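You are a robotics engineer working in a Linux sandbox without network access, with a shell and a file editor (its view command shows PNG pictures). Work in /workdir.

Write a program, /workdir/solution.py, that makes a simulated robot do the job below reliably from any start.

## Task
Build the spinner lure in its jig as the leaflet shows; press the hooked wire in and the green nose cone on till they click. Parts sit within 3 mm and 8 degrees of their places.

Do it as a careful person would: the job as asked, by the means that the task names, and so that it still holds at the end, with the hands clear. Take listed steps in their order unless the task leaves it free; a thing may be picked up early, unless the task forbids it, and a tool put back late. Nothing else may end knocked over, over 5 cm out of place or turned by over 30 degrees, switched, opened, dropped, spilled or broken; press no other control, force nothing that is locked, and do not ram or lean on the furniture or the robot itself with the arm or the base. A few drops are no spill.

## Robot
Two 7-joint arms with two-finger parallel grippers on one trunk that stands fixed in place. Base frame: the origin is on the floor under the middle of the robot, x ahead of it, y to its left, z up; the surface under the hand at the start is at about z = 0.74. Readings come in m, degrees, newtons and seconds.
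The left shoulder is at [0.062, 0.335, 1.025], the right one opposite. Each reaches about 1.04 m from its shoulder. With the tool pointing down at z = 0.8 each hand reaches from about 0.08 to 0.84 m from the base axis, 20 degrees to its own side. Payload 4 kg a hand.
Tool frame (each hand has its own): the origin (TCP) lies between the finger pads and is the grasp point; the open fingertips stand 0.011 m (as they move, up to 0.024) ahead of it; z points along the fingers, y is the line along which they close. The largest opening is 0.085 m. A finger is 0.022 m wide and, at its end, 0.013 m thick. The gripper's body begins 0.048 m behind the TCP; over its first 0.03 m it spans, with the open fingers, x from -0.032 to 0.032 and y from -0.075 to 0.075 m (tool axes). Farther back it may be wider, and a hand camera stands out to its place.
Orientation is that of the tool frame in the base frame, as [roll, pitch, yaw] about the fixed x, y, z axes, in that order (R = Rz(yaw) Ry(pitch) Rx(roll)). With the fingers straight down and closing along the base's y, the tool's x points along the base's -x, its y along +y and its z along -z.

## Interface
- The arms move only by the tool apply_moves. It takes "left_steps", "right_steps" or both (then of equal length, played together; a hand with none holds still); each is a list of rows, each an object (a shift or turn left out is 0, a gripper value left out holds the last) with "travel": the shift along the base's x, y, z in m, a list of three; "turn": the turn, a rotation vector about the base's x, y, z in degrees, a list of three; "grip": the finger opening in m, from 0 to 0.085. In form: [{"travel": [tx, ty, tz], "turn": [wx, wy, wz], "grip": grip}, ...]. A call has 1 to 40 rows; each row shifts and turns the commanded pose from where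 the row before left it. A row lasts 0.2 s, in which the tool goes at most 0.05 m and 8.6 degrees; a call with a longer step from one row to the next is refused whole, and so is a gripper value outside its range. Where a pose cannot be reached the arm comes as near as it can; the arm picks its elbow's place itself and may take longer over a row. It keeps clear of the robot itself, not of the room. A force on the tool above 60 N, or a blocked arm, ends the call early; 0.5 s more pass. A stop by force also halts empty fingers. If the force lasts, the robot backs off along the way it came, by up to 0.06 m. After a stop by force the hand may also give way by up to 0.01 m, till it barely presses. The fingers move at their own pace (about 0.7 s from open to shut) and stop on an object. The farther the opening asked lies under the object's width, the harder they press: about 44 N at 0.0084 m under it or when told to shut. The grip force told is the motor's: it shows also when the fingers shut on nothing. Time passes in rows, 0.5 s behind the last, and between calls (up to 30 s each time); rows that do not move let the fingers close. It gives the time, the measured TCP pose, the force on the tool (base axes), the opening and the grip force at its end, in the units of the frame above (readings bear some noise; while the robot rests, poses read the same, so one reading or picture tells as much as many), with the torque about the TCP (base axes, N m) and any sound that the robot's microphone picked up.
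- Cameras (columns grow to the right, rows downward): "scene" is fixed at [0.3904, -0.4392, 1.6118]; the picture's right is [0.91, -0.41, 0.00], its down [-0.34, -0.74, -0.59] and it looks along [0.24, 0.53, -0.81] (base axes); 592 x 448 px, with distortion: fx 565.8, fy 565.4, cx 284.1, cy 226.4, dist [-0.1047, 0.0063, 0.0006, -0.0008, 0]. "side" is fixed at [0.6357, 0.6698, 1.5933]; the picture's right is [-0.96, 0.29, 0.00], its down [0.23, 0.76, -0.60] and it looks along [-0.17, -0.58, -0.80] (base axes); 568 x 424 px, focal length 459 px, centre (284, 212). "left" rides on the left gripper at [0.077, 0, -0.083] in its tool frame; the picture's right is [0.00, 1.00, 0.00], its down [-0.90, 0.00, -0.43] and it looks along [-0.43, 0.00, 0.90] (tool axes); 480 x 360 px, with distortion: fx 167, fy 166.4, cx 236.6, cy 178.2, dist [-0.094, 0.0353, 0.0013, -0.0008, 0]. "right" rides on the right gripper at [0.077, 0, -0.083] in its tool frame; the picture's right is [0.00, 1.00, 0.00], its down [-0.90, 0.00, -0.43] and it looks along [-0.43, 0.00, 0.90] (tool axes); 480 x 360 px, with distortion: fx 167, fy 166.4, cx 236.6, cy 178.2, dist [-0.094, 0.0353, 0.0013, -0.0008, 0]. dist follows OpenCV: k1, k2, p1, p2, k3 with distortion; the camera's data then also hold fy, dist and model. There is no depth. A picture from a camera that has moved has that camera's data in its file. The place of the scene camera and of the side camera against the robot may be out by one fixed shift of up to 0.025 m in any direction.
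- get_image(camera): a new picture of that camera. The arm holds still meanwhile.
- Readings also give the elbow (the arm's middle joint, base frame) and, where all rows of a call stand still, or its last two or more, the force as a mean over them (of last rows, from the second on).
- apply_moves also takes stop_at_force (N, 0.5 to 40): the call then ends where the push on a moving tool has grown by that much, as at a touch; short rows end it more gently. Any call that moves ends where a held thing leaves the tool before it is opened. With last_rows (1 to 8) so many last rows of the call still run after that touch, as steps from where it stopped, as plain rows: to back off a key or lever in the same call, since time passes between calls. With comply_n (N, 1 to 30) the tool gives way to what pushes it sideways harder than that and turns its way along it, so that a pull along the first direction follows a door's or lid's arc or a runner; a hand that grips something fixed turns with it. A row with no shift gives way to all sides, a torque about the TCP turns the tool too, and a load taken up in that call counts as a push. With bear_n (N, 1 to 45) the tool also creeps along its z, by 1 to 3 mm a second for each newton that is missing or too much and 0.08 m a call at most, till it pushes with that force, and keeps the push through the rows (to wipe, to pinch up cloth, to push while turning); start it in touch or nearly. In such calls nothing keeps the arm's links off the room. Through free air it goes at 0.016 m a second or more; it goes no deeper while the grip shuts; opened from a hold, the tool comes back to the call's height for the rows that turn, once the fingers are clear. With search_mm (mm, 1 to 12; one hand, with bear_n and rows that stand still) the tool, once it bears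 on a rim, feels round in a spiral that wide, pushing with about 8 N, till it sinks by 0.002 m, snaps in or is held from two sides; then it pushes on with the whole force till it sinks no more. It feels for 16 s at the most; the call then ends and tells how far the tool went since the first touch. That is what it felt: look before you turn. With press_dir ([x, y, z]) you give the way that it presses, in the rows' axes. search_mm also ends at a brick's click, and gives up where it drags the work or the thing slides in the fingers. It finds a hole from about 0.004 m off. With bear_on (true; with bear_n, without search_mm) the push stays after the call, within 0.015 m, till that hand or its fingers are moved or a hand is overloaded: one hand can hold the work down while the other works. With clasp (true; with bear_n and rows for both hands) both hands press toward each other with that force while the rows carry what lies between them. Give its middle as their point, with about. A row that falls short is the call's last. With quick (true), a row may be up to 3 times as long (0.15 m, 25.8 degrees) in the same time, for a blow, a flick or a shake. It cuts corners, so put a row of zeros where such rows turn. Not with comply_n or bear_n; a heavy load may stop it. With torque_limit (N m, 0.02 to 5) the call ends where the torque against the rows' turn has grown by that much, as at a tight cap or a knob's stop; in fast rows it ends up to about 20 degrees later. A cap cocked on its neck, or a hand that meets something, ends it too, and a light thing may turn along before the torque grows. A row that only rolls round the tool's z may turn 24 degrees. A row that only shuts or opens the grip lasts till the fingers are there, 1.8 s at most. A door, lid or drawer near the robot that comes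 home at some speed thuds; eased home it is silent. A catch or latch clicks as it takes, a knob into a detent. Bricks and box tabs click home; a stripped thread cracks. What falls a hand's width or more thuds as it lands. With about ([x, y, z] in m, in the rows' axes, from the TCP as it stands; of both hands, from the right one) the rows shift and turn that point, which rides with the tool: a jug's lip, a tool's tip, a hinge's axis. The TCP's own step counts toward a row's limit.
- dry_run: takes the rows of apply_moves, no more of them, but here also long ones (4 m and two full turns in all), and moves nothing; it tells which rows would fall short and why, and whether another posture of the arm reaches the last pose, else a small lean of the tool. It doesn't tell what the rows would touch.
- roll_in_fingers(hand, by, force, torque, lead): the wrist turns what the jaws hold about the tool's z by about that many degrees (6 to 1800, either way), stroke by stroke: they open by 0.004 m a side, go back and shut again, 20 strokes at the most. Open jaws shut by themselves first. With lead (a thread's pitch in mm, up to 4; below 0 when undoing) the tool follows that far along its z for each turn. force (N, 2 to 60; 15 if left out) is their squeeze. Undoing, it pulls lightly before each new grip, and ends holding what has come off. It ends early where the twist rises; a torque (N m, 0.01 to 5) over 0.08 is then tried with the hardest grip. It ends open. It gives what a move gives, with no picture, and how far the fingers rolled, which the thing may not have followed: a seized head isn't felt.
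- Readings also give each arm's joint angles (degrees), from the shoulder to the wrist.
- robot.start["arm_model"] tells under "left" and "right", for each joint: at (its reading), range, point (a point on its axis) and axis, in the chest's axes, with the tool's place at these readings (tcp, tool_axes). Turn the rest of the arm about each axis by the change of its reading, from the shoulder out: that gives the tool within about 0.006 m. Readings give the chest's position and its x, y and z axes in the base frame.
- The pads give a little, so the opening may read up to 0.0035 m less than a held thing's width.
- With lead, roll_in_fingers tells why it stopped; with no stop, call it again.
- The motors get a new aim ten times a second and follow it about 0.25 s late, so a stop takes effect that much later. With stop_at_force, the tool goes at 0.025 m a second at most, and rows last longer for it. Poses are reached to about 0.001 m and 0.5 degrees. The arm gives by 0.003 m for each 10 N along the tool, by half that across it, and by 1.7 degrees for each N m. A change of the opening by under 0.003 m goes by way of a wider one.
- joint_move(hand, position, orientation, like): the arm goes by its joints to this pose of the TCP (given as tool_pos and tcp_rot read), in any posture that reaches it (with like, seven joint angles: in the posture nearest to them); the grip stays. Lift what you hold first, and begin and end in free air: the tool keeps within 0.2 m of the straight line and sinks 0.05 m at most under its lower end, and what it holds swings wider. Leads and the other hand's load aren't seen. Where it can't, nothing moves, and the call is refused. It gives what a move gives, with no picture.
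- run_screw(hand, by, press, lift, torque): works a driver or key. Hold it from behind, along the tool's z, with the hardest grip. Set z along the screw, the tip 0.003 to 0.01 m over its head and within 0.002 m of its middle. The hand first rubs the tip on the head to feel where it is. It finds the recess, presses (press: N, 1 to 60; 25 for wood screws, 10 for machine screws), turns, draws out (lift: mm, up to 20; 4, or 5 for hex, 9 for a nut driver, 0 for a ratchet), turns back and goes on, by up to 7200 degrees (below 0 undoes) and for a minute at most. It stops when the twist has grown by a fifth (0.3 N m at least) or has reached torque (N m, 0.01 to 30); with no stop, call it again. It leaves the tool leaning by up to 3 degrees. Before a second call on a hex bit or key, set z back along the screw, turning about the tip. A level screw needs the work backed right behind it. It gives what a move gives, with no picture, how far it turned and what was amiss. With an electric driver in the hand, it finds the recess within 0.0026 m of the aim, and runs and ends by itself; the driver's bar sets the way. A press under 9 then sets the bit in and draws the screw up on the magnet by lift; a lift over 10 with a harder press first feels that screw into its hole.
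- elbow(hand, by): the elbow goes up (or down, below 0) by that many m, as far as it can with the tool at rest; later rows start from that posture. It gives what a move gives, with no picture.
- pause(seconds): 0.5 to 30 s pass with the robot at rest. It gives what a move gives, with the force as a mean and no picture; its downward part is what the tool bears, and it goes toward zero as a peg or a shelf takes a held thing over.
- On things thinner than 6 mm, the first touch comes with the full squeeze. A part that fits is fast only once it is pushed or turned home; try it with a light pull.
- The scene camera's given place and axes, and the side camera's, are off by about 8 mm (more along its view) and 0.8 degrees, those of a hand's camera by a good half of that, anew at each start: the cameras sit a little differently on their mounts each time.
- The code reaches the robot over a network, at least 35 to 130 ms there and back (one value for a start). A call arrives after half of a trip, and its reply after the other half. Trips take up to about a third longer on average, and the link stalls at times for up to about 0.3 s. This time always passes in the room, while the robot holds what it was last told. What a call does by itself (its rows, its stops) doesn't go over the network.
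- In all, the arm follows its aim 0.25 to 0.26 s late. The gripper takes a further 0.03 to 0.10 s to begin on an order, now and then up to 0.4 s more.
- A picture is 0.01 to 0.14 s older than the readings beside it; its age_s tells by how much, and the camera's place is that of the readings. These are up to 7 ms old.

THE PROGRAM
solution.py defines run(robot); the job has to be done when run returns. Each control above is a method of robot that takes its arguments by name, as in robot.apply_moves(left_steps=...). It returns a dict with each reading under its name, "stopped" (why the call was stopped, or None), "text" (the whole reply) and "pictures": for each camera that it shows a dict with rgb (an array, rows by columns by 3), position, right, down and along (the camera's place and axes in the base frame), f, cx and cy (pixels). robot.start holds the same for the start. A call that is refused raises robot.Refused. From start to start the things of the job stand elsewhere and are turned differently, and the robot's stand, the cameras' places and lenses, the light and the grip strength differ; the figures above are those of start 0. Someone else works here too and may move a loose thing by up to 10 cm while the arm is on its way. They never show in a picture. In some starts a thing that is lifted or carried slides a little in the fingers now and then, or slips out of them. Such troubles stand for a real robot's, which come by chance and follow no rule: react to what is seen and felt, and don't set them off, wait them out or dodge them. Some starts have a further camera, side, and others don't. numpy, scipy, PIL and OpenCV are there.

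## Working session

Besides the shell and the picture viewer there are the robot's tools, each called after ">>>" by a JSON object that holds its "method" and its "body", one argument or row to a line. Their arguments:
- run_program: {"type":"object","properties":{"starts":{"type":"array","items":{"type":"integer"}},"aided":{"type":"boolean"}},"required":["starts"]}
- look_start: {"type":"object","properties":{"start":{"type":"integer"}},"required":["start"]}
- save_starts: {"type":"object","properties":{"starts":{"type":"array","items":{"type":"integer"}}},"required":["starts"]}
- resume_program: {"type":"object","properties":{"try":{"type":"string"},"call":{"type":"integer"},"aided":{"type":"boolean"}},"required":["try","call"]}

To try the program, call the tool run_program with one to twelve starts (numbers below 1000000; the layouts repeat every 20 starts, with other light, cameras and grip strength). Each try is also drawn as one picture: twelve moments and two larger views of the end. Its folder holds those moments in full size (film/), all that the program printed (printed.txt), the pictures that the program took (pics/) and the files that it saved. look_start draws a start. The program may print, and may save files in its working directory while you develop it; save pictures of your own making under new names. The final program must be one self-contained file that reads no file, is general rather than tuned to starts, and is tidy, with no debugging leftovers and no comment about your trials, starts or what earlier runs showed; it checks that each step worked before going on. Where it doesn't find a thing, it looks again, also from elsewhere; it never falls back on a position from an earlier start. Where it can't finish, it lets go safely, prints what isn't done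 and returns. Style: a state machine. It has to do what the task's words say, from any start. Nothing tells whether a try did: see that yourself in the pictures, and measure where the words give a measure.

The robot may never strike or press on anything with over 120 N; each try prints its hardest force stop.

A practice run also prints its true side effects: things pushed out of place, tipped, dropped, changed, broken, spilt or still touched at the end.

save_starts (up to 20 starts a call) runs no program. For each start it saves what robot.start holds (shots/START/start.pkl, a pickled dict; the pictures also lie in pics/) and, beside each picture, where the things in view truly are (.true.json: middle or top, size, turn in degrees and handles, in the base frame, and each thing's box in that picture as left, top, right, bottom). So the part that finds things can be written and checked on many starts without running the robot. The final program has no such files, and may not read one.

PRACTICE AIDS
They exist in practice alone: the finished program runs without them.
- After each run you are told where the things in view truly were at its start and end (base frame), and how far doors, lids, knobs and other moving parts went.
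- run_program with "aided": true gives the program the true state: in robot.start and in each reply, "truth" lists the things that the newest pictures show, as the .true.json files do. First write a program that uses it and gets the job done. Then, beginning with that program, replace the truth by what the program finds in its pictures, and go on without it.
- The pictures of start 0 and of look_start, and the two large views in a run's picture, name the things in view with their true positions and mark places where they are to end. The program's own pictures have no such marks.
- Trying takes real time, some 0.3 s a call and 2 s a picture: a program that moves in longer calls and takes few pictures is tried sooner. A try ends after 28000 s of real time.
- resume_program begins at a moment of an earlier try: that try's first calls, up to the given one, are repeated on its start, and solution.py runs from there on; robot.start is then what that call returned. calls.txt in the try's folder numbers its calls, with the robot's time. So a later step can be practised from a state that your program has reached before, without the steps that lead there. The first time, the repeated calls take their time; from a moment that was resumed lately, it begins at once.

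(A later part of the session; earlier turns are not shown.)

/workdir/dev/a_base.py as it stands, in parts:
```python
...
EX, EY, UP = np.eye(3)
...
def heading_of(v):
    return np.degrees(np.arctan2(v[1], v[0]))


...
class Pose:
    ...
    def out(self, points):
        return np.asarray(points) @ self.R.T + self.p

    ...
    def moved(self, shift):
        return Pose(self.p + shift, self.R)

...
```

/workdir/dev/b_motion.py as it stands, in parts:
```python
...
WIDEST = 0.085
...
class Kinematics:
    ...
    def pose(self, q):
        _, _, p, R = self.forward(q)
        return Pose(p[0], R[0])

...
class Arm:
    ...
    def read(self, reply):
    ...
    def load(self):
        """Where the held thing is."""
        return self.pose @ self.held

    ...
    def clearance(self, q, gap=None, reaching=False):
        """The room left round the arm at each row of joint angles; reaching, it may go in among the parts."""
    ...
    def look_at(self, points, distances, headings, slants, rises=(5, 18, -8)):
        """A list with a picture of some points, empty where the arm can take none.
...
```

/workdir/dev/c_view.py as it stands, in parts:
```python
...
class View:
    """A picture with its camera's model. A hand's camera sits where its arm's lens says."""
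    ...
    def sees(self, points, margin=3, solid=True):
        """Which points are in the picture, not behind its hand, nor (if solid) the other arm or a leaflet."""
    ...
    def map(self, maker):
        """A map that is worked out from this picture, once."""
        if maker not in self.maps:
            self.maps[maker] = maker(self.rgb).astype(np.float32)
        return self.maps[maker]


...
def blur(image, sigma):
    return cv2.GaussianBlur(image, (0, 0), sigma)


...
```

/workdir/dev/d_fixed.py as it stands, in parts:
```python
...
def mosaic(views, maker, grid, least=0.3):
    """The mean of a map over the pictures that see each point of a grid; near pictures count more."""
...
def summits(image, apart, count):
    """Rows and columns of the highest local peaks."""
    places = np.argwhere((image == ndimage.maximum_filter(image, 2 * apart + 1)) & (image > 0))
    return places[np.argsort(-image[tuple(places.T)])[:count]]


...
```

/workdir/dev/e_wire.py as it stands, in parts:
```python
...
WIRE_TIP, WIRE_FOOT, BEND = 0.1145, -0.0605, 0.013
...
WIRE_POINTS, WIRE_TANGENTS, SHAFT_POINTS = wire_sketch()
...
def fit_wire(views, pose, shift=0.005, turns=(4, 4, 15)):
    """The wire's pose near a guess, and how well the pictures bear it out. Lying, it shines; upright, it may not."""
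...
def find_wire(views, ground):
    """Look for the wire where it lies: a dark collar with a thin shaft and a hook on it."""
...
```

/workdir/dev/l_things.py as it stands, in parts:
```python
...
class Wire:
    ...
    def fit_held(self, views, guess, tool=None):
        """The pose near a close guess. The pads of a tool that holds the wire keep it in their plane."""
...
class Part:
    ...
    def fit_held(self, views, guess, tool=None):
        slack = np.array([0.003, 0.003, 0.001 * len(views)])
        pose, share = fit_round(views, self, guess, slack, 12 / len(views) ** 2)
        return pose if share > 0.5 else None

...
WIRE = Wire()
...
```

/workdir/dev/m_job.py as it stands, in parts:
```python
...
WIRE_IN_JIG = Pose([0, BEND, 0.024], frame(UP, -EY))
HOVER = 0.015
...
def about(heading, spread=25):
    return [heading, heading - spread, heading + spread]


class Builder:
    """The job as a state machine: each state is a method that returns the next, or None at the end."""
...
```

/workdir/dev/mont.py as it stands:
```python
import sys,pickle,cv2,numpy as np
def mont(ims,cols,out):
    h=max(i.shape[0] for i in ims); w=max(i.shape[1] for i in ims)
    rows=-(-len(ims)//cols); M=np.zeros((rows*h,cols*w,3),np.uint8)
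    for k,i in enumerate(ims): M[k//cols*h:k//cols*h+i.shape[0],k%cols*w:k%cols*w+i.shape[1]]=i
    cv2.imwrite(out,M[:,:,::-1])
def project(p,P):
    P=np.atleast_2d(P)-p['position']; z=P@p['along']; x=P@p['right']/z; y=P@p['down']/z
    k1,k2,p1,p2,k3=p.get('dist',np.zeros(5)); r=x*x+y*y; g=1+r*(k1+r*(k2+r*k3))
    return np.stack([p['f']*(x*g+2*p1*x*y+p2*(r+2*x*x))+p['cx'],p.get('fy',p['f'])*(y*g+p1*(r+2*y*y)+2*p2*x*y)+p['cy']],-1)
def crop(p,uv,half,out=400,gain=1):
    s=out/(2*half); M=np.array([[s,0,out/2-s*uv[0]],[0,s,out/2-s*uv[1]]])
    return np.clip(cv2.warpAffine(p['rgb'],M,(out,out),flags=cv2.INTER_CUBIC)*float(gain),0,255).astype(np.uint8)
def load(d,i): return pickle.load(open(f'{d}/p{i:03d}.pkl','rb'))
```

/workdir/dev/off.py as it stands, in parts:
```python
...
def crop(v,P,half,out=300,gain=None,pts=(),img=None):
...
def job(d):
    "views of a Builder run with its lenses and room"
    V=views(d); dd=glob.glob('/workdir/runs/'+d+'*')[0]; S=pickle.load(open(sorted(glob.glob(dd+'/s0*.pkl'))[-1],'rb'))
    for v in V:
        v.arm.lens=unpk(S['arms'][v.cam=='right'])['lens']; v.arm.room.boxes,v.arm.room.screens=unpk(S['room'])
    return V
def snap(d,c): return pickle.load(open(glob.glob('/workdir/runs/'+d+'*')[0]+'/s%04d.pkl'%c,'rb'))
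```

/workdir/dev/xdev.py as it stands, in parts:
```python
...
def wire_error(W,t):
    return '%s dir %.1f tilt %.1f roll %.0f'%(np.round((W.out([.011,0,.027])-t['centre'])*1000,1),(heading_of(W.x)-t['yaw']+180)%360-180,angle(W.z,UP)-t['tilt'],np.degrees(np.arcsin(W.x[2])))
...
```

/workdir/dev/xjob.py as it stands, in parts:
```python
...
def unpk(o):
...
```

View /workdir/runs/012_start26/film.png

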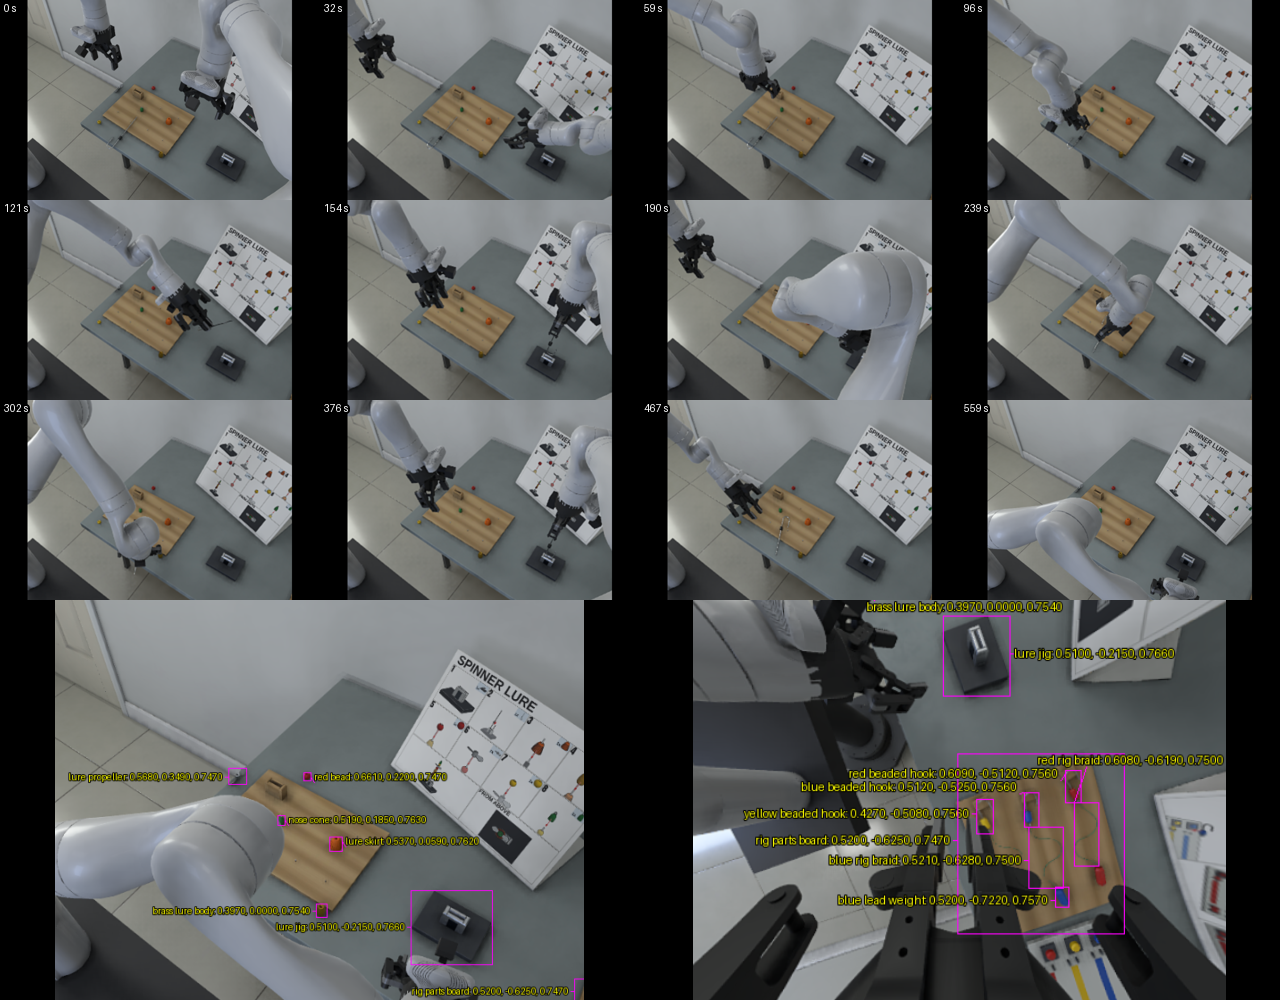

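```bash
cd /workdir/dev; cat > /tmp/a.py <<'E'
exec(open('off.py').read())
V=job('012_start24')
last=None
for v in V:
    t=v.truth.get('lure parts board'); s=t and (t['centre'],t['yaw'])
    if s!=last: print(v.i,v.tag,s); last=s
for d in ('012_start22','012_start24','012_start26'):
    V=job(d)
    for v in V:
        if v.tag.startswith('insert'): print(d,v.i,v.cam,v.read['left_joint angles'],np.round(v.tool.p,3),round(heading_of(v.tool.z)),v.read['right_joint angles'])
V=job('012_start26'); last=None
for v in V:
    t=v.truth.get('hooked wire'); s=t and (t['centre'],t['yaw'],t['tilt'])
    if s!=last: print(v.i,v.tag,s,np.round(v.tool.p,3)); last=s
E
python3 /tmp/a.py; sed -n '66,80p' ../runs/012_start22/calls.txt | tr '\n' ';'
```

```text
0 find_workplace:hooked wire ([0.42, 0.195, 0.761], -90.0)
37 locate:hooked wire ([0.425, 0.202, 0.761], -90.0)
40 locate:hooked wire ([0.429, 0.209, 0.761], -90.0)
012_start22 18 left [48.4, 58.6, -26.3, 124.4, -21.0, -72.2, 22.6] [ 0.37  -0.206  0.83 ] -50 [-32.7, 21.4, -59.1, 106.0, 21.1, 63.6, -124.8]
012_start24 46 left [60.7, 56.9, -17.9, 135.7, -34.7, -83.2, 6.6] [ 0.354 -0.123  0.833] -39 [-21.2, 34.8, -75.1, 100.7, -144.6, -72.6, 26.5]
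012_start26 18 left [31.0, 59.4, -27.6, 122.9, -6.8, -65.2, 25.8] [ 0.462 -0.161  0.828] -50 [6.0, 25.9, -14.9, 87.7, 7.0, 67.5, -111.8]
012_start26 39 left [31.1, 59.3, -27.6, 123.0, -7.1, -65.2, 25.9] [ 0.462 -0.161  0.828] -50 [5.5, 26.4, -15.5, 87.2, 7.1, 68.4, -112.2]
0 find_workplace:hooked wire ([0.396, 0.185, 0.749], 92.0, 84) [0.463 0.286 1.019]
15 pick:hooked wire ([0.395, 0.184, 0.8], 92.0, 84) [0.372 0.172 0.817]
16 hand_over:hooked wire ([0.519, -0.143, 0.897], -2.0, 35) [ 0.508 -0.115  0.89 ]
18 insert:hooked wire ([0.507, -0.211, 0.894], -90.0, 0) [ 0.462 -0.161  0.828]
19 locate:hooked wire ([0.433, 0.12, 0.75], 100.0, 95) [0.458 0.154 0.85 ]
27 pick:hooked wire ([0.433, 0.121, 0.804], 102.0, 86) [0.453 0.114 0.825]
28 locate:hooked wire ([0.366, 0.067, 0.746], -62.0, 96) [0.404 0.098 0.893]
36 pick:hooked wire ([0.369, 0.068, 0.794], -62.0, 96) [0.381 0.087 0.815]
37 hand_over:hooked wire ([0.52, -0.141, 0.898], 3.0, 35) [ 0.509 -0.113  0.892]
39 insert:hooked wire ([0.506, -0.212, 0.895], -88.0, 1) [ 0.462 -0.161  0.828]
40 locate:hooked wire ([0.43, 0.107, 0.75], -61.0, 96) [0.458 0.155 0.85 ]
48 pick:hooked wire ([0.429, 0.107, 0.802], -61.0, 95) [0.441 0.125 0.827]
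49 locate:hooked wire ([0.544, -0.162, 0.003], 51.0, 92) [ 0.407 -0.039  0.923]
66 145.9 s apply_moves;67 152.2 s joint_move;68 154.1 s joint_move;69 154.1 s get_image;70 155.9 s joint_move;71 157.8 s apply_moves;
```

```bash
cd /workdir/dev; cat >> off.py <<'E'
class FakeRobot:
    class Refused(Exception): pass
    def __init__(s,start): s.start=start; s.r=dict(start); s.r['stopped']=None; s.moves=[]
    def joint_move(s,hand,position,like,orientation):
        print('   jm',hand,np.round(position,3),np.round(like)); s.r=dict(s.r); s.r[hand+'_tool_pos']=position; s.r[hand+'_tcp_rot']=orientation; s.r[hand+'_joint angles']=like; return s.r
    def apply_moves(s,**k): print('   rows',k); return s.r
    def get_image(s,camera): return s.start
def builder(d,c,read=None):
    "a Builder at snapshot c of a run, with the arms at the readings given"
    dd=glob.glob('/workdir/runs/'+d+'*')[0]; s=pickle.load(open(dd+'/start.pkl','rb')); S=snap(d,c)
    if read is None and 'read' in S: read=S['read']
    b=Builder(FakeRobot({**s,**(read or {})})); b.__dict__.update(unpk(S['b'])); b.room.boxes,b.room.screens=unpk(S['room'])
    for a,A in zip(b.arms,S['arms']):
        a.__dict__.update(unpk(A)); g=a.gap; a.gap=WIDEST; a.open_view=View(s['pictures'][a.side],a); a.gap=g
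    return b,S['truth']
E
cat > /tmp/a.py <<'E'
exec(open('off.py').read())
for d,c,i in (('012_start22',63,18),('012_start26',66,18)):
    V=job(d); b,T=builder(d,c,V[i].read); L,R=b.arms
    hover=(b.jig@WIRE_IN_JIG).moved((-WIRE_FOOT-.024+HOVER)*UP)
    points = np.vstack([hover.out([[BEND, 0, -0.05], [0, 0, 0.04]]), b.jig.p])
    print(L.q,L.clearance(L.q),R.pose.p); q0=L.q
    L.look_at(points, (0.16, 0.19), about(heading_of(hover.x) -40, 12), (55, 45))
    print(L.clearance(L.q))
E
python3 /tmp/a.py; grep -n "joint_move" -r ../runs/012_start22/printed.txt | head -3
```

```text
[ 48.4  58.6 -26.3 124.4 -21.  -72.2  22.6] [0.0132] [ 0.4168 -0.2554  0.9741]
   jm left [ 0.405 -0.345  1.058] [ 36.  62. -18.  90.  51. -77. -18.]
   jm left [ 0.469 -0.213  0.829] [ 26.  77.  -8.  45. 124. -83. -59.]
[0.013]
[ 31.   59.4 -27.6 122.9  -6.8 -65.2  25.8] [0.011] [ 0.5073 -0.2014  0.974 ]
   jm left [ 0.511 -0.26   1.017] [ 23.  61. -19.  93.  57. -71. -16.]
   jm left [ 0.541 -0.151  0.828] [ 18.  74.  -8.  53. 121. -77. -55.]
[0.0115]
```

```bash
cd /workdir; for s in 20 21 23; do echo == $s; grep -v "^recover\|no free way\|^check\|^next_\|^slide" runs/012_start$s/log.txt | cut -c1-130 | sed 's/ cpu[0-9]*//' | awk '/no way to the yellow/{n++} n<1' | sed -n '4,200p' | grep -v "jig(2) \[ *-*0\.[0-9]* *-*0\.[0-9]* *-*0\. *\] -*0\.[0-4]\|shaft \[ *-*0\.[0-6]* *-*0\.[0-6]* *-*0\. *\]\|^locate\|^pick" | tr '\n' '|' | sed 's/  */ /g; s/|\(thread\|insert\)/\n\1/g'; echo; done
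```

```text
== 20
 places(5) hook [-0.2 0.1 1.1] dir -0.1 tilt -0.1 roll 2 | oran [-0.1 0.5 -0.4] tilt 0/0 | bras [-0.1 0.5 1.2] tilt 0/0 | re| board [-0.2 0.4 0. ] 0.1 holder [0.055 0.105 0.017] [7, 5]| at [-0.2 0.2 0.8] dir -0.2 tilt 0.1 roll 3 pick| grasp cost 0.1 open 28/12 head 155 tilt 6 [ 5. -0. 17.7]| load(1) [-1.9 1. 3.8] dir -0.5 tilt 0.6 roll 3 moved [ 0.7 0.2 -3.8] [-0. 0. -0.] gap 12.1|hand_over:hooked wire c44 p16 t106| load(2) [ 0.6 -3.1 -2.3] dir -5.7 tilt -2.3 roll 3 moved [-1.9 0.6 8. ] [ 0. -3. 0.] gap 11.7
insert:hooked wire c63 p18 t135| load(3) [ 0.1 -0.4 -1. ] dir 1.7 tilt -0.6 roll 0 moved [-0.4 -1.9 2.6] [ 0. -0. -12.] gap 2.6| r snap short 2.3 F [-1.6 0.5 4.4] load [ 511. -102.1 814.7] | pressed True [ 510.9 -102. 814.7] 22.5| TRUE [0.51, -0.113, 0.843] -91.0 0 jig [0.51, -0.115] -90.0| no view left [0.514 0.304 0.762] [-180, -160, -140]| at [-0.4 -0.1 0. ] tilt 0/0 pick| grasp cost 0.2 open 42/26 head 60 tilt 38 [-3.4 0. 14.3]| load(1) [-0.7 0.4 -0.6] tilt 0/0 moved [0.1 0.1 0.2] [ 0. 0. -0.] gap 25.7
thread:orange skirt c113 p24 t226| load(3) [-0.2 1.1 -0.2] tilt 6/2 moved [-2.6 -0.5 1. ] [-2. 6. -2.] gap 24.6| l stop short 88.5 F [ 0. -0.4 -0.9] load [ 510.3 -101.2 926.3] | seated [-0.8 -1. -1.4] tilt 0/0 [ 0.3 -0.2 -1.4]| TRUE [0.511, -0.101, 0.837] 118.0 0 jig [0.51, -0.115] -90.0| at [67.9 15.5 1.2] tilt 0/0 search|search:brass body c145 p31 t274| places(3) bras [-0. 0.4 3.4] tilt 0/0| at [-0.4 -0.2 0. ] tilt 0/0 pick| grasp cost 0.0 open 35/19 head 75 tilt 38 [-2.4 0. 14.4]| load(1) [-0.2 0.4 -0.2] tilt 0/1 moved [-0.3 0.1 0. ] [ 0. 0. -0.] gap 18.9
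thread:brass body c171 p38 t311| load(3) [-0.3 0.2 0.8] tilt 0/1 moved [ 0.4 -0.1 -0.1] [-0. -0. -0.] gap 18.9| seated [ 0.5 -0.9 -0.7] tilt 9/0 [ 1.4 -0. -0.7]| TRUE [0.51, -0.102, 0.864] -23.0 0 jig [0.51, -0.115] -90.0| no view left [0.463 0.431 0.749] [-180, -160, -140]| at [-0. -1.1 0.5] tilt 0/180 pick| grasp cost 0.0 open 34/18 head 90 tilt 38 [-6.3 -0. 18.8]| load(1) [-0.4 0.3 -0.3] tilt 0/180 moved [ 0.2 -0.2 0.5] [ 0. 0. -0.] gap 17.5
thread:red bead c217 p46 t380| shaft [0.7 0.3 0. ] dir 1.2 tilt 0.0 roll 0| load(3) [0.9 0.5 0.6] tilt 0/180 moved [ 0.2 -0.5 -0.3] [0. 0. 0.] gap 17.5| seated [-0.3 0.2 -1. ] tilt 0/180 [ 0.1 -0.9 -0.5]| TRUE [0.51, -0.102, 0.886] -134.0 180 jig [0.51, -0.115] -90.0| no view left [0.577 0.427 0.747] [-180, -160, -140]| at [-0.3 0.2 0. ] yaw 0 tilt 0/0 pick| grasp cost 7.4 open 73/57 head -67 tilt 50 [-9.5 0. 17.6]| load(1) [-0.1 0.2 0.7] yaw 0 tilt 0/0 moved [ 0. -0.1 -0.4] [-0. -0. 0.] gap 56.3
thread:propeller c253 p54 t435| no view right [ 0.511 -0.102 0.931] [np.float64(217.93853598061642), np.float64(205.93853598061642), np.float64(229.938535980| jig(1) [0.5 0.3 0. ] 0.1| load(2) [ 0.4 -0. 0. ] yaw 0 tilt 0/0 moved [-0.4 -0.1 1.3] [ 0. 0. -0.] gap 56.3| seated [ 0.1 0.5 -0.7] yaw -2 tilt 0/0 [-0.4 -0.1 -0.7]| TRUE [0.51, -0.102, 0.9] -90.0 0 jig [0.51, -0.115] -90.0| no view left [0.541 0.058 0.747] [-180, -160, -140]| at [-0.3 0.6 -3.8] tilt 0/0 pick|set_aside:yellow bead c282 p59 t482|
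== 21
 no view left [0.33 0.135 0.749] [-25, -37, -13]| places(4) hook [-0.2 0.1 1.2] dir 0.0 tilt -0.2 roll -11 | oran [ 0.6 -0.3 0.6] tilt 0/0 | bras [-0.4 -0.3 1.5] tilt 0/0 | r| board [0.2 0. 0. ] 0.5 holder [0.054 0.105 0.017] [6, 5]| at [1.2 0.7 0.7] dir 0.0 tilt -0.2 roll -13 pick| grasp cost 0.1 open 28/12 head -10 tilt 2 [ 5. -0. 18.1]| load(1) [-0.4 0.2 -1.8] dir -0.1 tilt 0.7 roll -12 moved [-0.4 -0.1 1.4] [-0. 1. 0.] gap 11.7|hand_over:hooked wire c42 p15 t111| load(2) [-1.3 -0.2 0.3] dir -0.3 tilt -0.6 roll -10 moved [-0.7 -0.7 -0.9] [-0. -1. -0.] gap 11.7
insert:hooked wire c61 p17 t143| no view left [ 0.358 -0.163 0.818] [np.float64(-50.42979369987043), np.float64(-62.42979369987043), np.float64(-38.4297936998| load(2) [ 1.3 0.4 -0.8] dir 0.8 tilt 0.9 roll -1 moved [ 1. 0.3 -0.2] [ 1. -1. -1.] gap 2.8| jig(1) [ 0.3 -0. 0. ] -0.3| r snap short 2.5 F [-1.9 -2.1 3.8] load [ 361.3 -152.6 816.4] | pressed True [ 361. -152.8 816.4] 18.5| TRUE [0.36, -0.163, 0.843] -91.0 0 jig [0.36, -0.165] -90.0| no view left [0.315 0.326 0.763] [-180, -160, -140]| at [ 0. -0.9 0. ] tilt 0/0 pick| grasp cost 0.2 open 42/26 head 180 tilt 38 [-3.4 -0. 14.3]| load(1) [ 0.7 -0.2 0.1] tilt 0/0 moved [-0.6 -0.6 -0.3] [-0. 0. -0.] gap 26.1
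thread:orange skirt c103 p22 t213| no view right [ 0.36 -0.152 0.931] [np.float64(52.30000000000001), np.float64(40.30000000000001), np.float64(64.300000000000| jig(1) [1. 0. 0.] 0.5| shaft [ 0.7 -0.2 0. ] dir 1.5 tilt 0.0 roll 0| load(2) [-0.1 0.1 0.2] tilt 0/0 moved [0. 0.7 0.2] [0. 0. 0.] gap 26.1| l stop short 3.5 F [ 0.7 -0.2 0. ] load [ 360.6 -152.6 941.1] | no view right [ 0.361 -0.152 0.931] [np.float64(52.86242665435766), np.float64(40.86242665435766), np.float64(64.862426654357| jig(1) [0.9 0. 0. ] 0.4| shaft [ 0.8 -0.1 0. ] dir 1.4 tilt 0.0 roll 0| load(2) [-0.1 0.4 -0.5] tilt 5/0 moved [ 0.3 0.6 -0.2] [ 4. -1. 3.] gap 26.1| l stop short 98.5 F [0.1 1.3 0.1] load [ 360.9 -152.4 935.8] | seated [-0.1 -0.4 -1. ] tilt 7/0 [ 0.3 -0.8 -1. ]| TRUE [0.36, -0.152, 0.837] 71.0 0 jig [0.36, -0.165] -90.0| no view left [0.374 0.26 0.765] [-180, -160, -140]| at [-0.6 -0.9 -4.9] tilt 0/0 pick| grasp cost 0.8 open 35/19 head 90 tilt 38 [-6. -0. 18.]| load(1) [-0. -1.1 -4.1] tilt 0/1 moved [ 0.1 -0.3 -0.1] [ 0. -0. -0.] gap 18.9
thread:brass body c156 p31 t282| no view right [ 0.361 -0.152 0.931] [np.float64(52.285109153029495), np.float64(40.285109153029495), np.float64(64.2851091530| jig(1) [0.9 0.1 0. ] 0.5| load(2) [ 0.1 -0.4 0.9] tilt 0/1 moved [ 3.5 -0.1 -4. ] [ 0. -0. 0.] gap 18.9| l stop short 42.3 F [0.3 0.1 0. ] load [ 361. -152.7 907.3] | seated [-0.7 -0.4 -0.5] tilt 0/0 [-0.7 -0.1 -0.6]| TRUE [0.361, -0.151, 0.864] -2.0 0 jig [0.36, -0.165] -90.0| no view left [0.499 0.005 0.749] [-180, -160, -140]| at [-0.5 -1.2 0.5] tilt 0/0 pick| grasp cost 0.0 open 34/18 head 0 tilt 38 [-6.3 0. 18.8]| load(1) [-0.3 0.9 -0.7] tilt 0/0 moved [-0.3 -0.5 -0. ] [ 0. 0. -0.] gap 17.1
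thread:red bead c197 p38 t344| no view right [ 0.36 -0.152 0.931] [np.float64(52.2), np.float64(40.2), np.float64(64.2)]| jig(1) [ 1.1 -0.1 0. ] 0.5| shaft [ 0.8 -0.3 0. ] dir 1.5 tilt 0.0 roll 0| load(2) [ 0.2 0.4 -0.2] tilt 0/0 moved [ 0.5 0.2 -0.3] [-0. 0. 0.] gap 17.1| l stop short 4.2 F [-0.3 0.8 0.8] load [ 360.7 -152.4 936.2] | no view right [ 0.361 -0.152 0.931] [np.float64(52.2), np.float64(40.2), np.float64(64.2)]| jig(1) [0.8 0.1 0. ] 0.5| load(2) [ 0.8 -0.3 0.4] tilt 0/0 moved [ 0.1 -0.1 -0.1] [-0. 0. 0.] gap 17.1| seated [ 0.3 -0.5 -0.2] tilt 0/0 [ 0.3 -0.1 0.3]| TRUE [0.36, -0.152, 0.886] 74.0 0 jig [0.36, -0.165] -90.0| no view left [0.362 0.011 0.749] [-180, -160, -140]| at [-0.5 -1. 0. ] yaw 0 tilt 0/0 pick| grasp cost 0.0 open 28/12 head 13 tilt 38 [-6.7 0. 19.4]| load(1) [-0.5 1.2 -0.6] yaw -2 tilt 0/0 moved [-0.3 -0.9 0.6] [-2. -0. 2.] gap 12.2
thread:propeller c249 p47 t420| no view right [ 0.36 -0.152 0.931] [np.float64(54.491505954512704), np.float64(42.491505954512704), np.float64(66.4915059545| !! the jig is not to be seen| no view left [0.406 0.11 0.756] [-180, -160, -140]| at [-0.3 -0.5 0. ] yaw -0 tilt 0/0 pick| grasp cost 0.2 open 28/12 head 179 tilt 38 [-7.1 0. 19.8]| load(1) [ 0.4 -0.3 0.7] yaw -2 tilt 0/0 moved [-0.2 -0.4 -1.4] [-1. -0. 2.] gap 12.4
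thread:propeller c287 p51 t480| no view right [ 0.36 -0.152 0.931] [np.float64(54.73793513655379), np.float64(42.73793513655379), np.float64(66.737935136553| jig(1) [ 0.9 -0.2 0. ] 0.4| load(2) [-0.4 -1.1 0.2] yaw 1 tilt 0/0 moved [0.4 0.5 1.1] [ 2. -0. -3.] gap 12.4| seated [-0.6 0.8 -0.1] yaw -0 tilt 0/0 [-1.2 -0.1 -0.2]| TRUE [0.361, -0.152, 0.9] 85.0 0 jig [0.36, -0.165] -90.0| no view left [0.489 0.275 0.748] [-180, -160, -140]| at [ 0.6 -0.8 -3.8] tilt 0/0 pick|set_aside:yellow bead c312 p56 t516|
== 23
 places(5) hook [ 0.9 -0.6 0.1] dir -0.0 tilt -0.2 roll -11 | oran [ 0. -0.4 0.1] tilt 0/0 | bras [-0.7 -0.2 0.3] tilt 0/0 | | board [-0.6 0.4 0. ] -0.1 holder [0.055 0.105 0.017] [7, 5]| at [ 0.2 -0. 0.1] dir -0.1 tilt -0.2 roll -9 pick| grasp cost 0.6 open 19/3 head 89 tilt 4 [22. -0. 18.3]| load(1) [-0.2 -0.4 0.4] dir 0.2 tilt -0.3 roll -9 moved [-0. -0.2 -0.3] [-0. 0. -0.] gap 2.9|hand_over:hooked wire c47 p16 t100| load(2) [-0.2 1. -0.2] dir 1.0 tilt 0.2 roll -8 moved [-1.1 0.2 -0.4] [-0. -0. -0.] gap 2.9
insert:hooked wire c64 p18 t133| load(3) [ 0.2 0.5 -0.3] dir 1.0 tilt 0.4 roll 0 moved [-0.5 -0.8 -0.7] [-0. 0. 2.] gap 2.8| r snap short 2.8 F [0.9 0.6 4.6] load [ 511. -250.8 815.5] | pressed True [ 510.7 -250.9 815.5] 17.2| TRUE [0.51, -0.263, 0.843] -91.0 0 jig [0.51, -0.265] -90.0| no view left [ 0.538 -0.019 0.762] [-180, -160, -140]| at [-0.3 -0.8 0. ] tilt 0/0 pick| grasp cost 0.2 open 42/26 head 0 tilt 38 [-3.4 0. 14.3]| load(1) [-0.8 0.2 -0.8] tilt 0/1 moved [0. 0.1 0.2] [ 0. -0. 0.] gap 25.7
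thread:orange skirt c112 p24 t224| load(3) [-0.3 -0.2 0.5] tilt 0/1 moved [ 0.5 0.3 -0.3] [-0. -0. -0.] gap 25.7| l stop short 98.4 F [-0.7 0.4 0.8] load [ 510.5 -252.1 936.9] | seated [-1.1 -0.2 -0.5] tilt 0/0 [ 0.6 -1. -0.5]| TRUE [0.51, -0.252, 0.837] -41.0 0 jig [0.51, -0.265] -90.0| no view left [0.377 0.131 0.754] [-180, -160, -140]| at [ 0.1 -0.5 -6.7] tilt 0/0 pick| grasp cost 2.2 open 35/19 head 45 tilt 38 [-6.8 0. 18.8]| load(1) [-0.4 -0.3 -6.7] tilt 0/0 moved [-0.5 -0.1 -0.6] [-0. 0. -0.] gap 18.8
thread:brass body c156 p32 t288| load(3) [-0.6 0.2 0.5] tilt 0/0 moved [ 4.3 0.4 -5.4] [ 0. -0. -0.] gap 18.8| seated [-0.7 -0.8 0.3] tilt 8/0 [0. 0.5 0.3]| TRUE [0.511, -0.251, 0.864] 176.0 0 jig [0.51, -0.265] -90.0| no view left [0.72 0.135 0.748] [-180, -160, -140]| at [ 0.1 -0.1 0.5] tilt 0/0 pick| grasp cost 0.0 open 34/18 head 0 tilt 38 [-6.3 0. 18.8]| load(1) [-0.8 0.2 0.1] tilt 0/0 moved [-0.5 -0. -0.1] [-0. 0. -0.] gap 17.5
thread:red bead c198 p40 t351| load(3) [-0.4 1. -0.1] tilt 0/0 moved [ 0.2 0.2 -0. ] [ 0. -0. -0.] gap 17.5| l stop short 6.3 F [-0.2 -0.4 0.1] load [ 510.8 -253.4 937.5] | shaft [0.1 0.7 0. ] dir 1.3 tilt 0.0 roll -0| load(3) [-0.3 0.3 0.1] tilt 0/0 moved [ 0.3 0.3 -0.4] [0. 0. 0.] gap 17.5| seated [-0. -0.2 0.3] tilt 0/0 [-0.1 -0. 0.8]| TRUE [0.51, -0.251, 0.886] -49.0 0 jig [0.51, -0.265] -90.0| no view left [0.431 0.183 0.756] [-180, -160, -140]| at [-0.8 0.1 0. ] yaw -0 tilt 0/0 pick| grasp cost 0.2 open 28/12 head -138 tilt 38 [-7.1 0. 19.8]| load(1) [ 0.2 0.8 -1.9] yaw -1 tilt 0/0 moved [-2.5 0.4 1.1] [-1. -0. 1.] gap 12.6
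thread:propeller c252 p51 t423| load(3) [ 1. 0.6 -0.6] yaw -4 tilt 9/0 moved [ 1.8 -1.1 -1.1] [5. 2. 7.] gap 12.6| l stop short 24.7 F [2.6 2.6 1.5] load [ 510.8 -251.9 926.7] | seated [0.4 0.4 1.3] yaw -1 tilt 0/0 [-1.1 0.5 1.3]| TRUE [0.51, -0.251, 0.9] -109.0 0 jig [0.51, -0.265] -90.0| no view left [0.366 0.083 0.747] [-180, -160, -140]| at [-0.3 -0.4 -3.2] tilt 0/0 pick|set_aside:yellow bead c278 p57 t459| grasp cost 4.2 open 32/16 head 30 tilt 0 [ 0. 0. 22.]| load(1) [-2.5 -1.3 -3.4] tilt 0/0 moved [-2.9 -0.2 -0.1] [ 0. -0. 0.] gap 16.0| no view left [ 0.572 -0.015 0.754] [-180, -160, -140]| at [-0.7 0.5 -4.7] tilt 0/0 pick|set_aside:yellow bead c304 p60 t507|
```

```bash
cd /workdir/dev; cat > /tmp/a.py <<'E'
exec(open('off.py').read())
ims=[]
for d,c,i in (('012_start22',44,17),('012_start20',44,17),('012_start26',160,38)):
    V=job(d); v=V[i]; b,T=builder(d,c,v.read); L=b.left; prior=L.load
    P=WIRE.fit_held(V[i-1:i+1],prior,L.pose); t=v.truth['hooked wire']
    print(wire_error(prior,t),'|',wire_error(P,t))
    seen=v.sees(prior.out(WIRE_POINTS))
    ims.append(crop(v,prior.out([0,0,.05]),.07,500,pts=[prior.out(WIRE_POINTS[seen]),P.out(WIRE_POINTS[seen])]))
    ims.append(crop(v,prior.out([0,0,.05]),.07,500,img=v.map(any_lines)*150,gain=1))
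mont(ims[::2]+ims[1::2],3,'/workdir/v/a.png')
E
python3 /tmp/a.py
```

```text
[-0.2  1.7  0.9] dir 1.8 tilt -1.1 roll -5 | [-0.7  0.7 -7.2] dir 1.8 tilt -4.0 roll -6
[0.1 3.1 0.9] dir -5.5 tilt 0.9 roll 3 | [ 0.7 -3.  -2.4] dir -5.7 tilt -2.3 roll 3
[-0.8  1.7  1.5] dir -0.8 tilt 0.1 roll 1 | [-0.1  3.8  2.6] dir -0.3 tilt 4.3 roll 1
```

View /workdir/v/a.png

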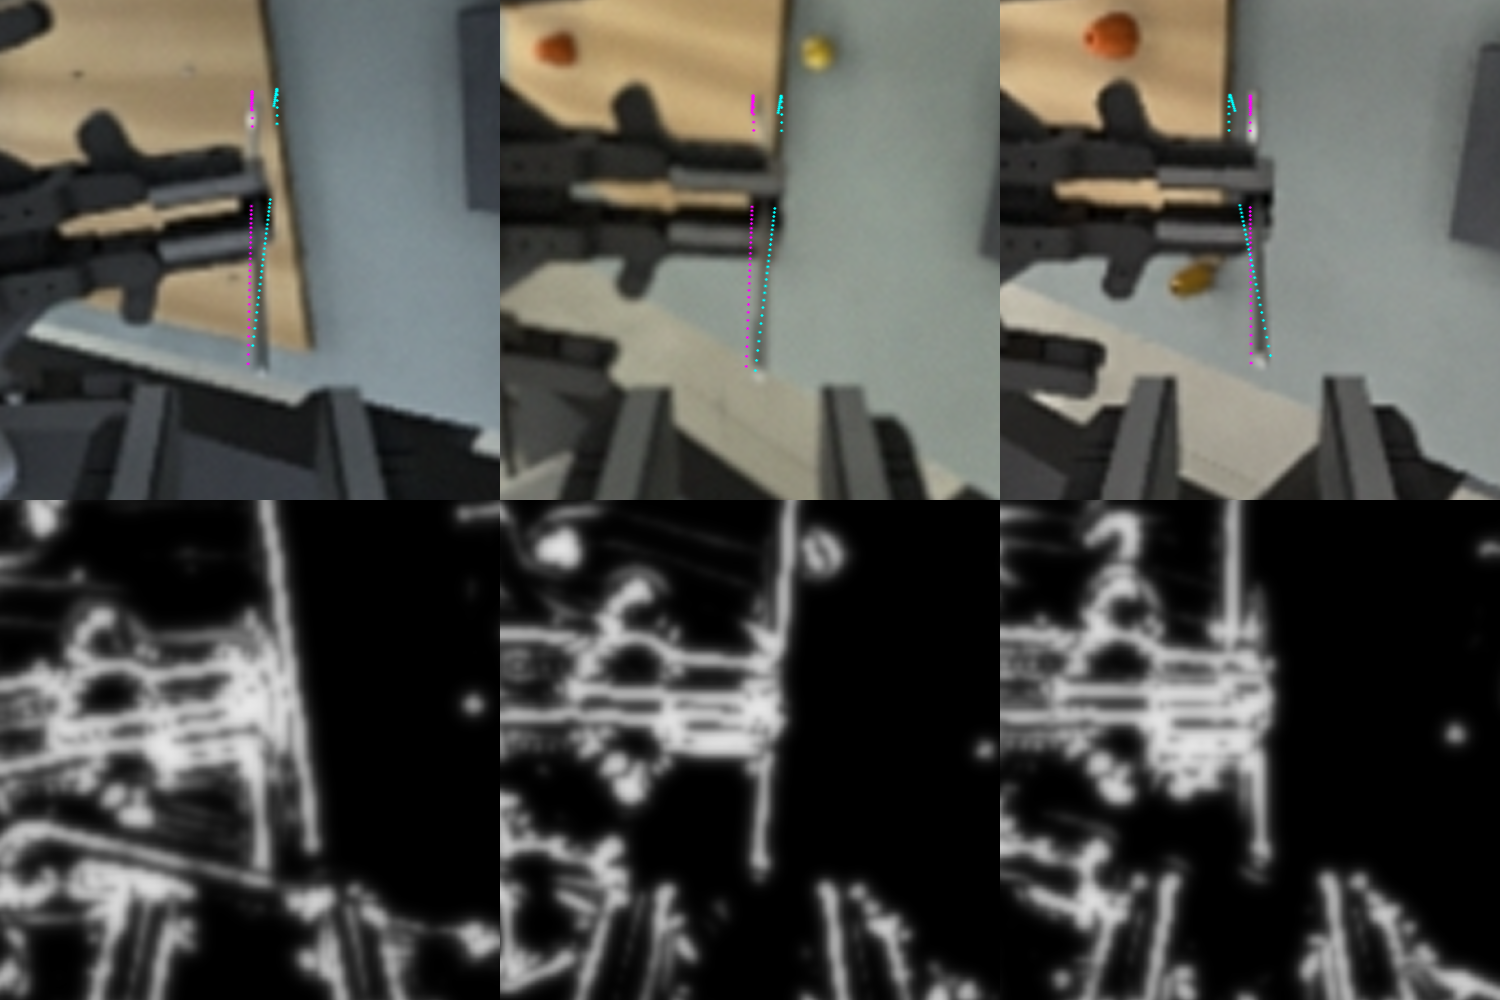

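```bash
cd /workdir/dev; cat > /tmp/a.py <<'E'
exec(open('off.py').read())
V=job('012_start24'); ims=[]
b,T=builder('012_start24',77,V[32].read); W=b.places[WIRE]
for i in (31,32,33): ims.append(crop(V[i],W.out([0,0,.04]),.1,450,pts=[W.out([[0,0,.06]])]))
S=[v for v in V if v.tag.startswith('calib') and v.cam=='left']
for v in S[:2]+S[4:]: ims.append(crop(v,W.out([0,0,.02]),.11,450))
mont(ims,3,'/workdir/v/a.png')
P,sc=find_wire(S,b.ground); print(sc,wire_error(P,T['hooked wire']), fit_wire(S,W)[1])
grid=b.ground.grid(.01); dark=mosaic(S,darkness,grid); blobs=blur(dark,2)-blur(dark,5)
for r,c in summits(blobs,9,14): print(np.round(grid[r,c,:2],3),'%.2f'%blobs[r,c],end='; ')
print(W.p)
E
python3 /tmp/a.py
```

```text
0.4118912824179571 [-101.1 -516.6   -8.8] dir -64.0 tilt 12.3 roll -3 0.410008222529276
[0.548 0.319] 0.44; [0.276 0.301] 0.35; [0.176 0.455] 0.32; [0.49  0.289] 0.25; [ 0.434 -0.169] 0.20; [0.372 0.115] 0.19; [0.61  0.093] 0.18; [ 0.4   -0.229] 0.18; [ 0.42  -0.209] 0.18; [ 0.44  -0.227] 0.18; [ 0.398 -0.179] 0.17; [0.218 0.011] 0.17; [0.216 0.275] 0.15; [ 0.192 -0.167] 0.14; [0.5495 0.3201 0.7481]
```

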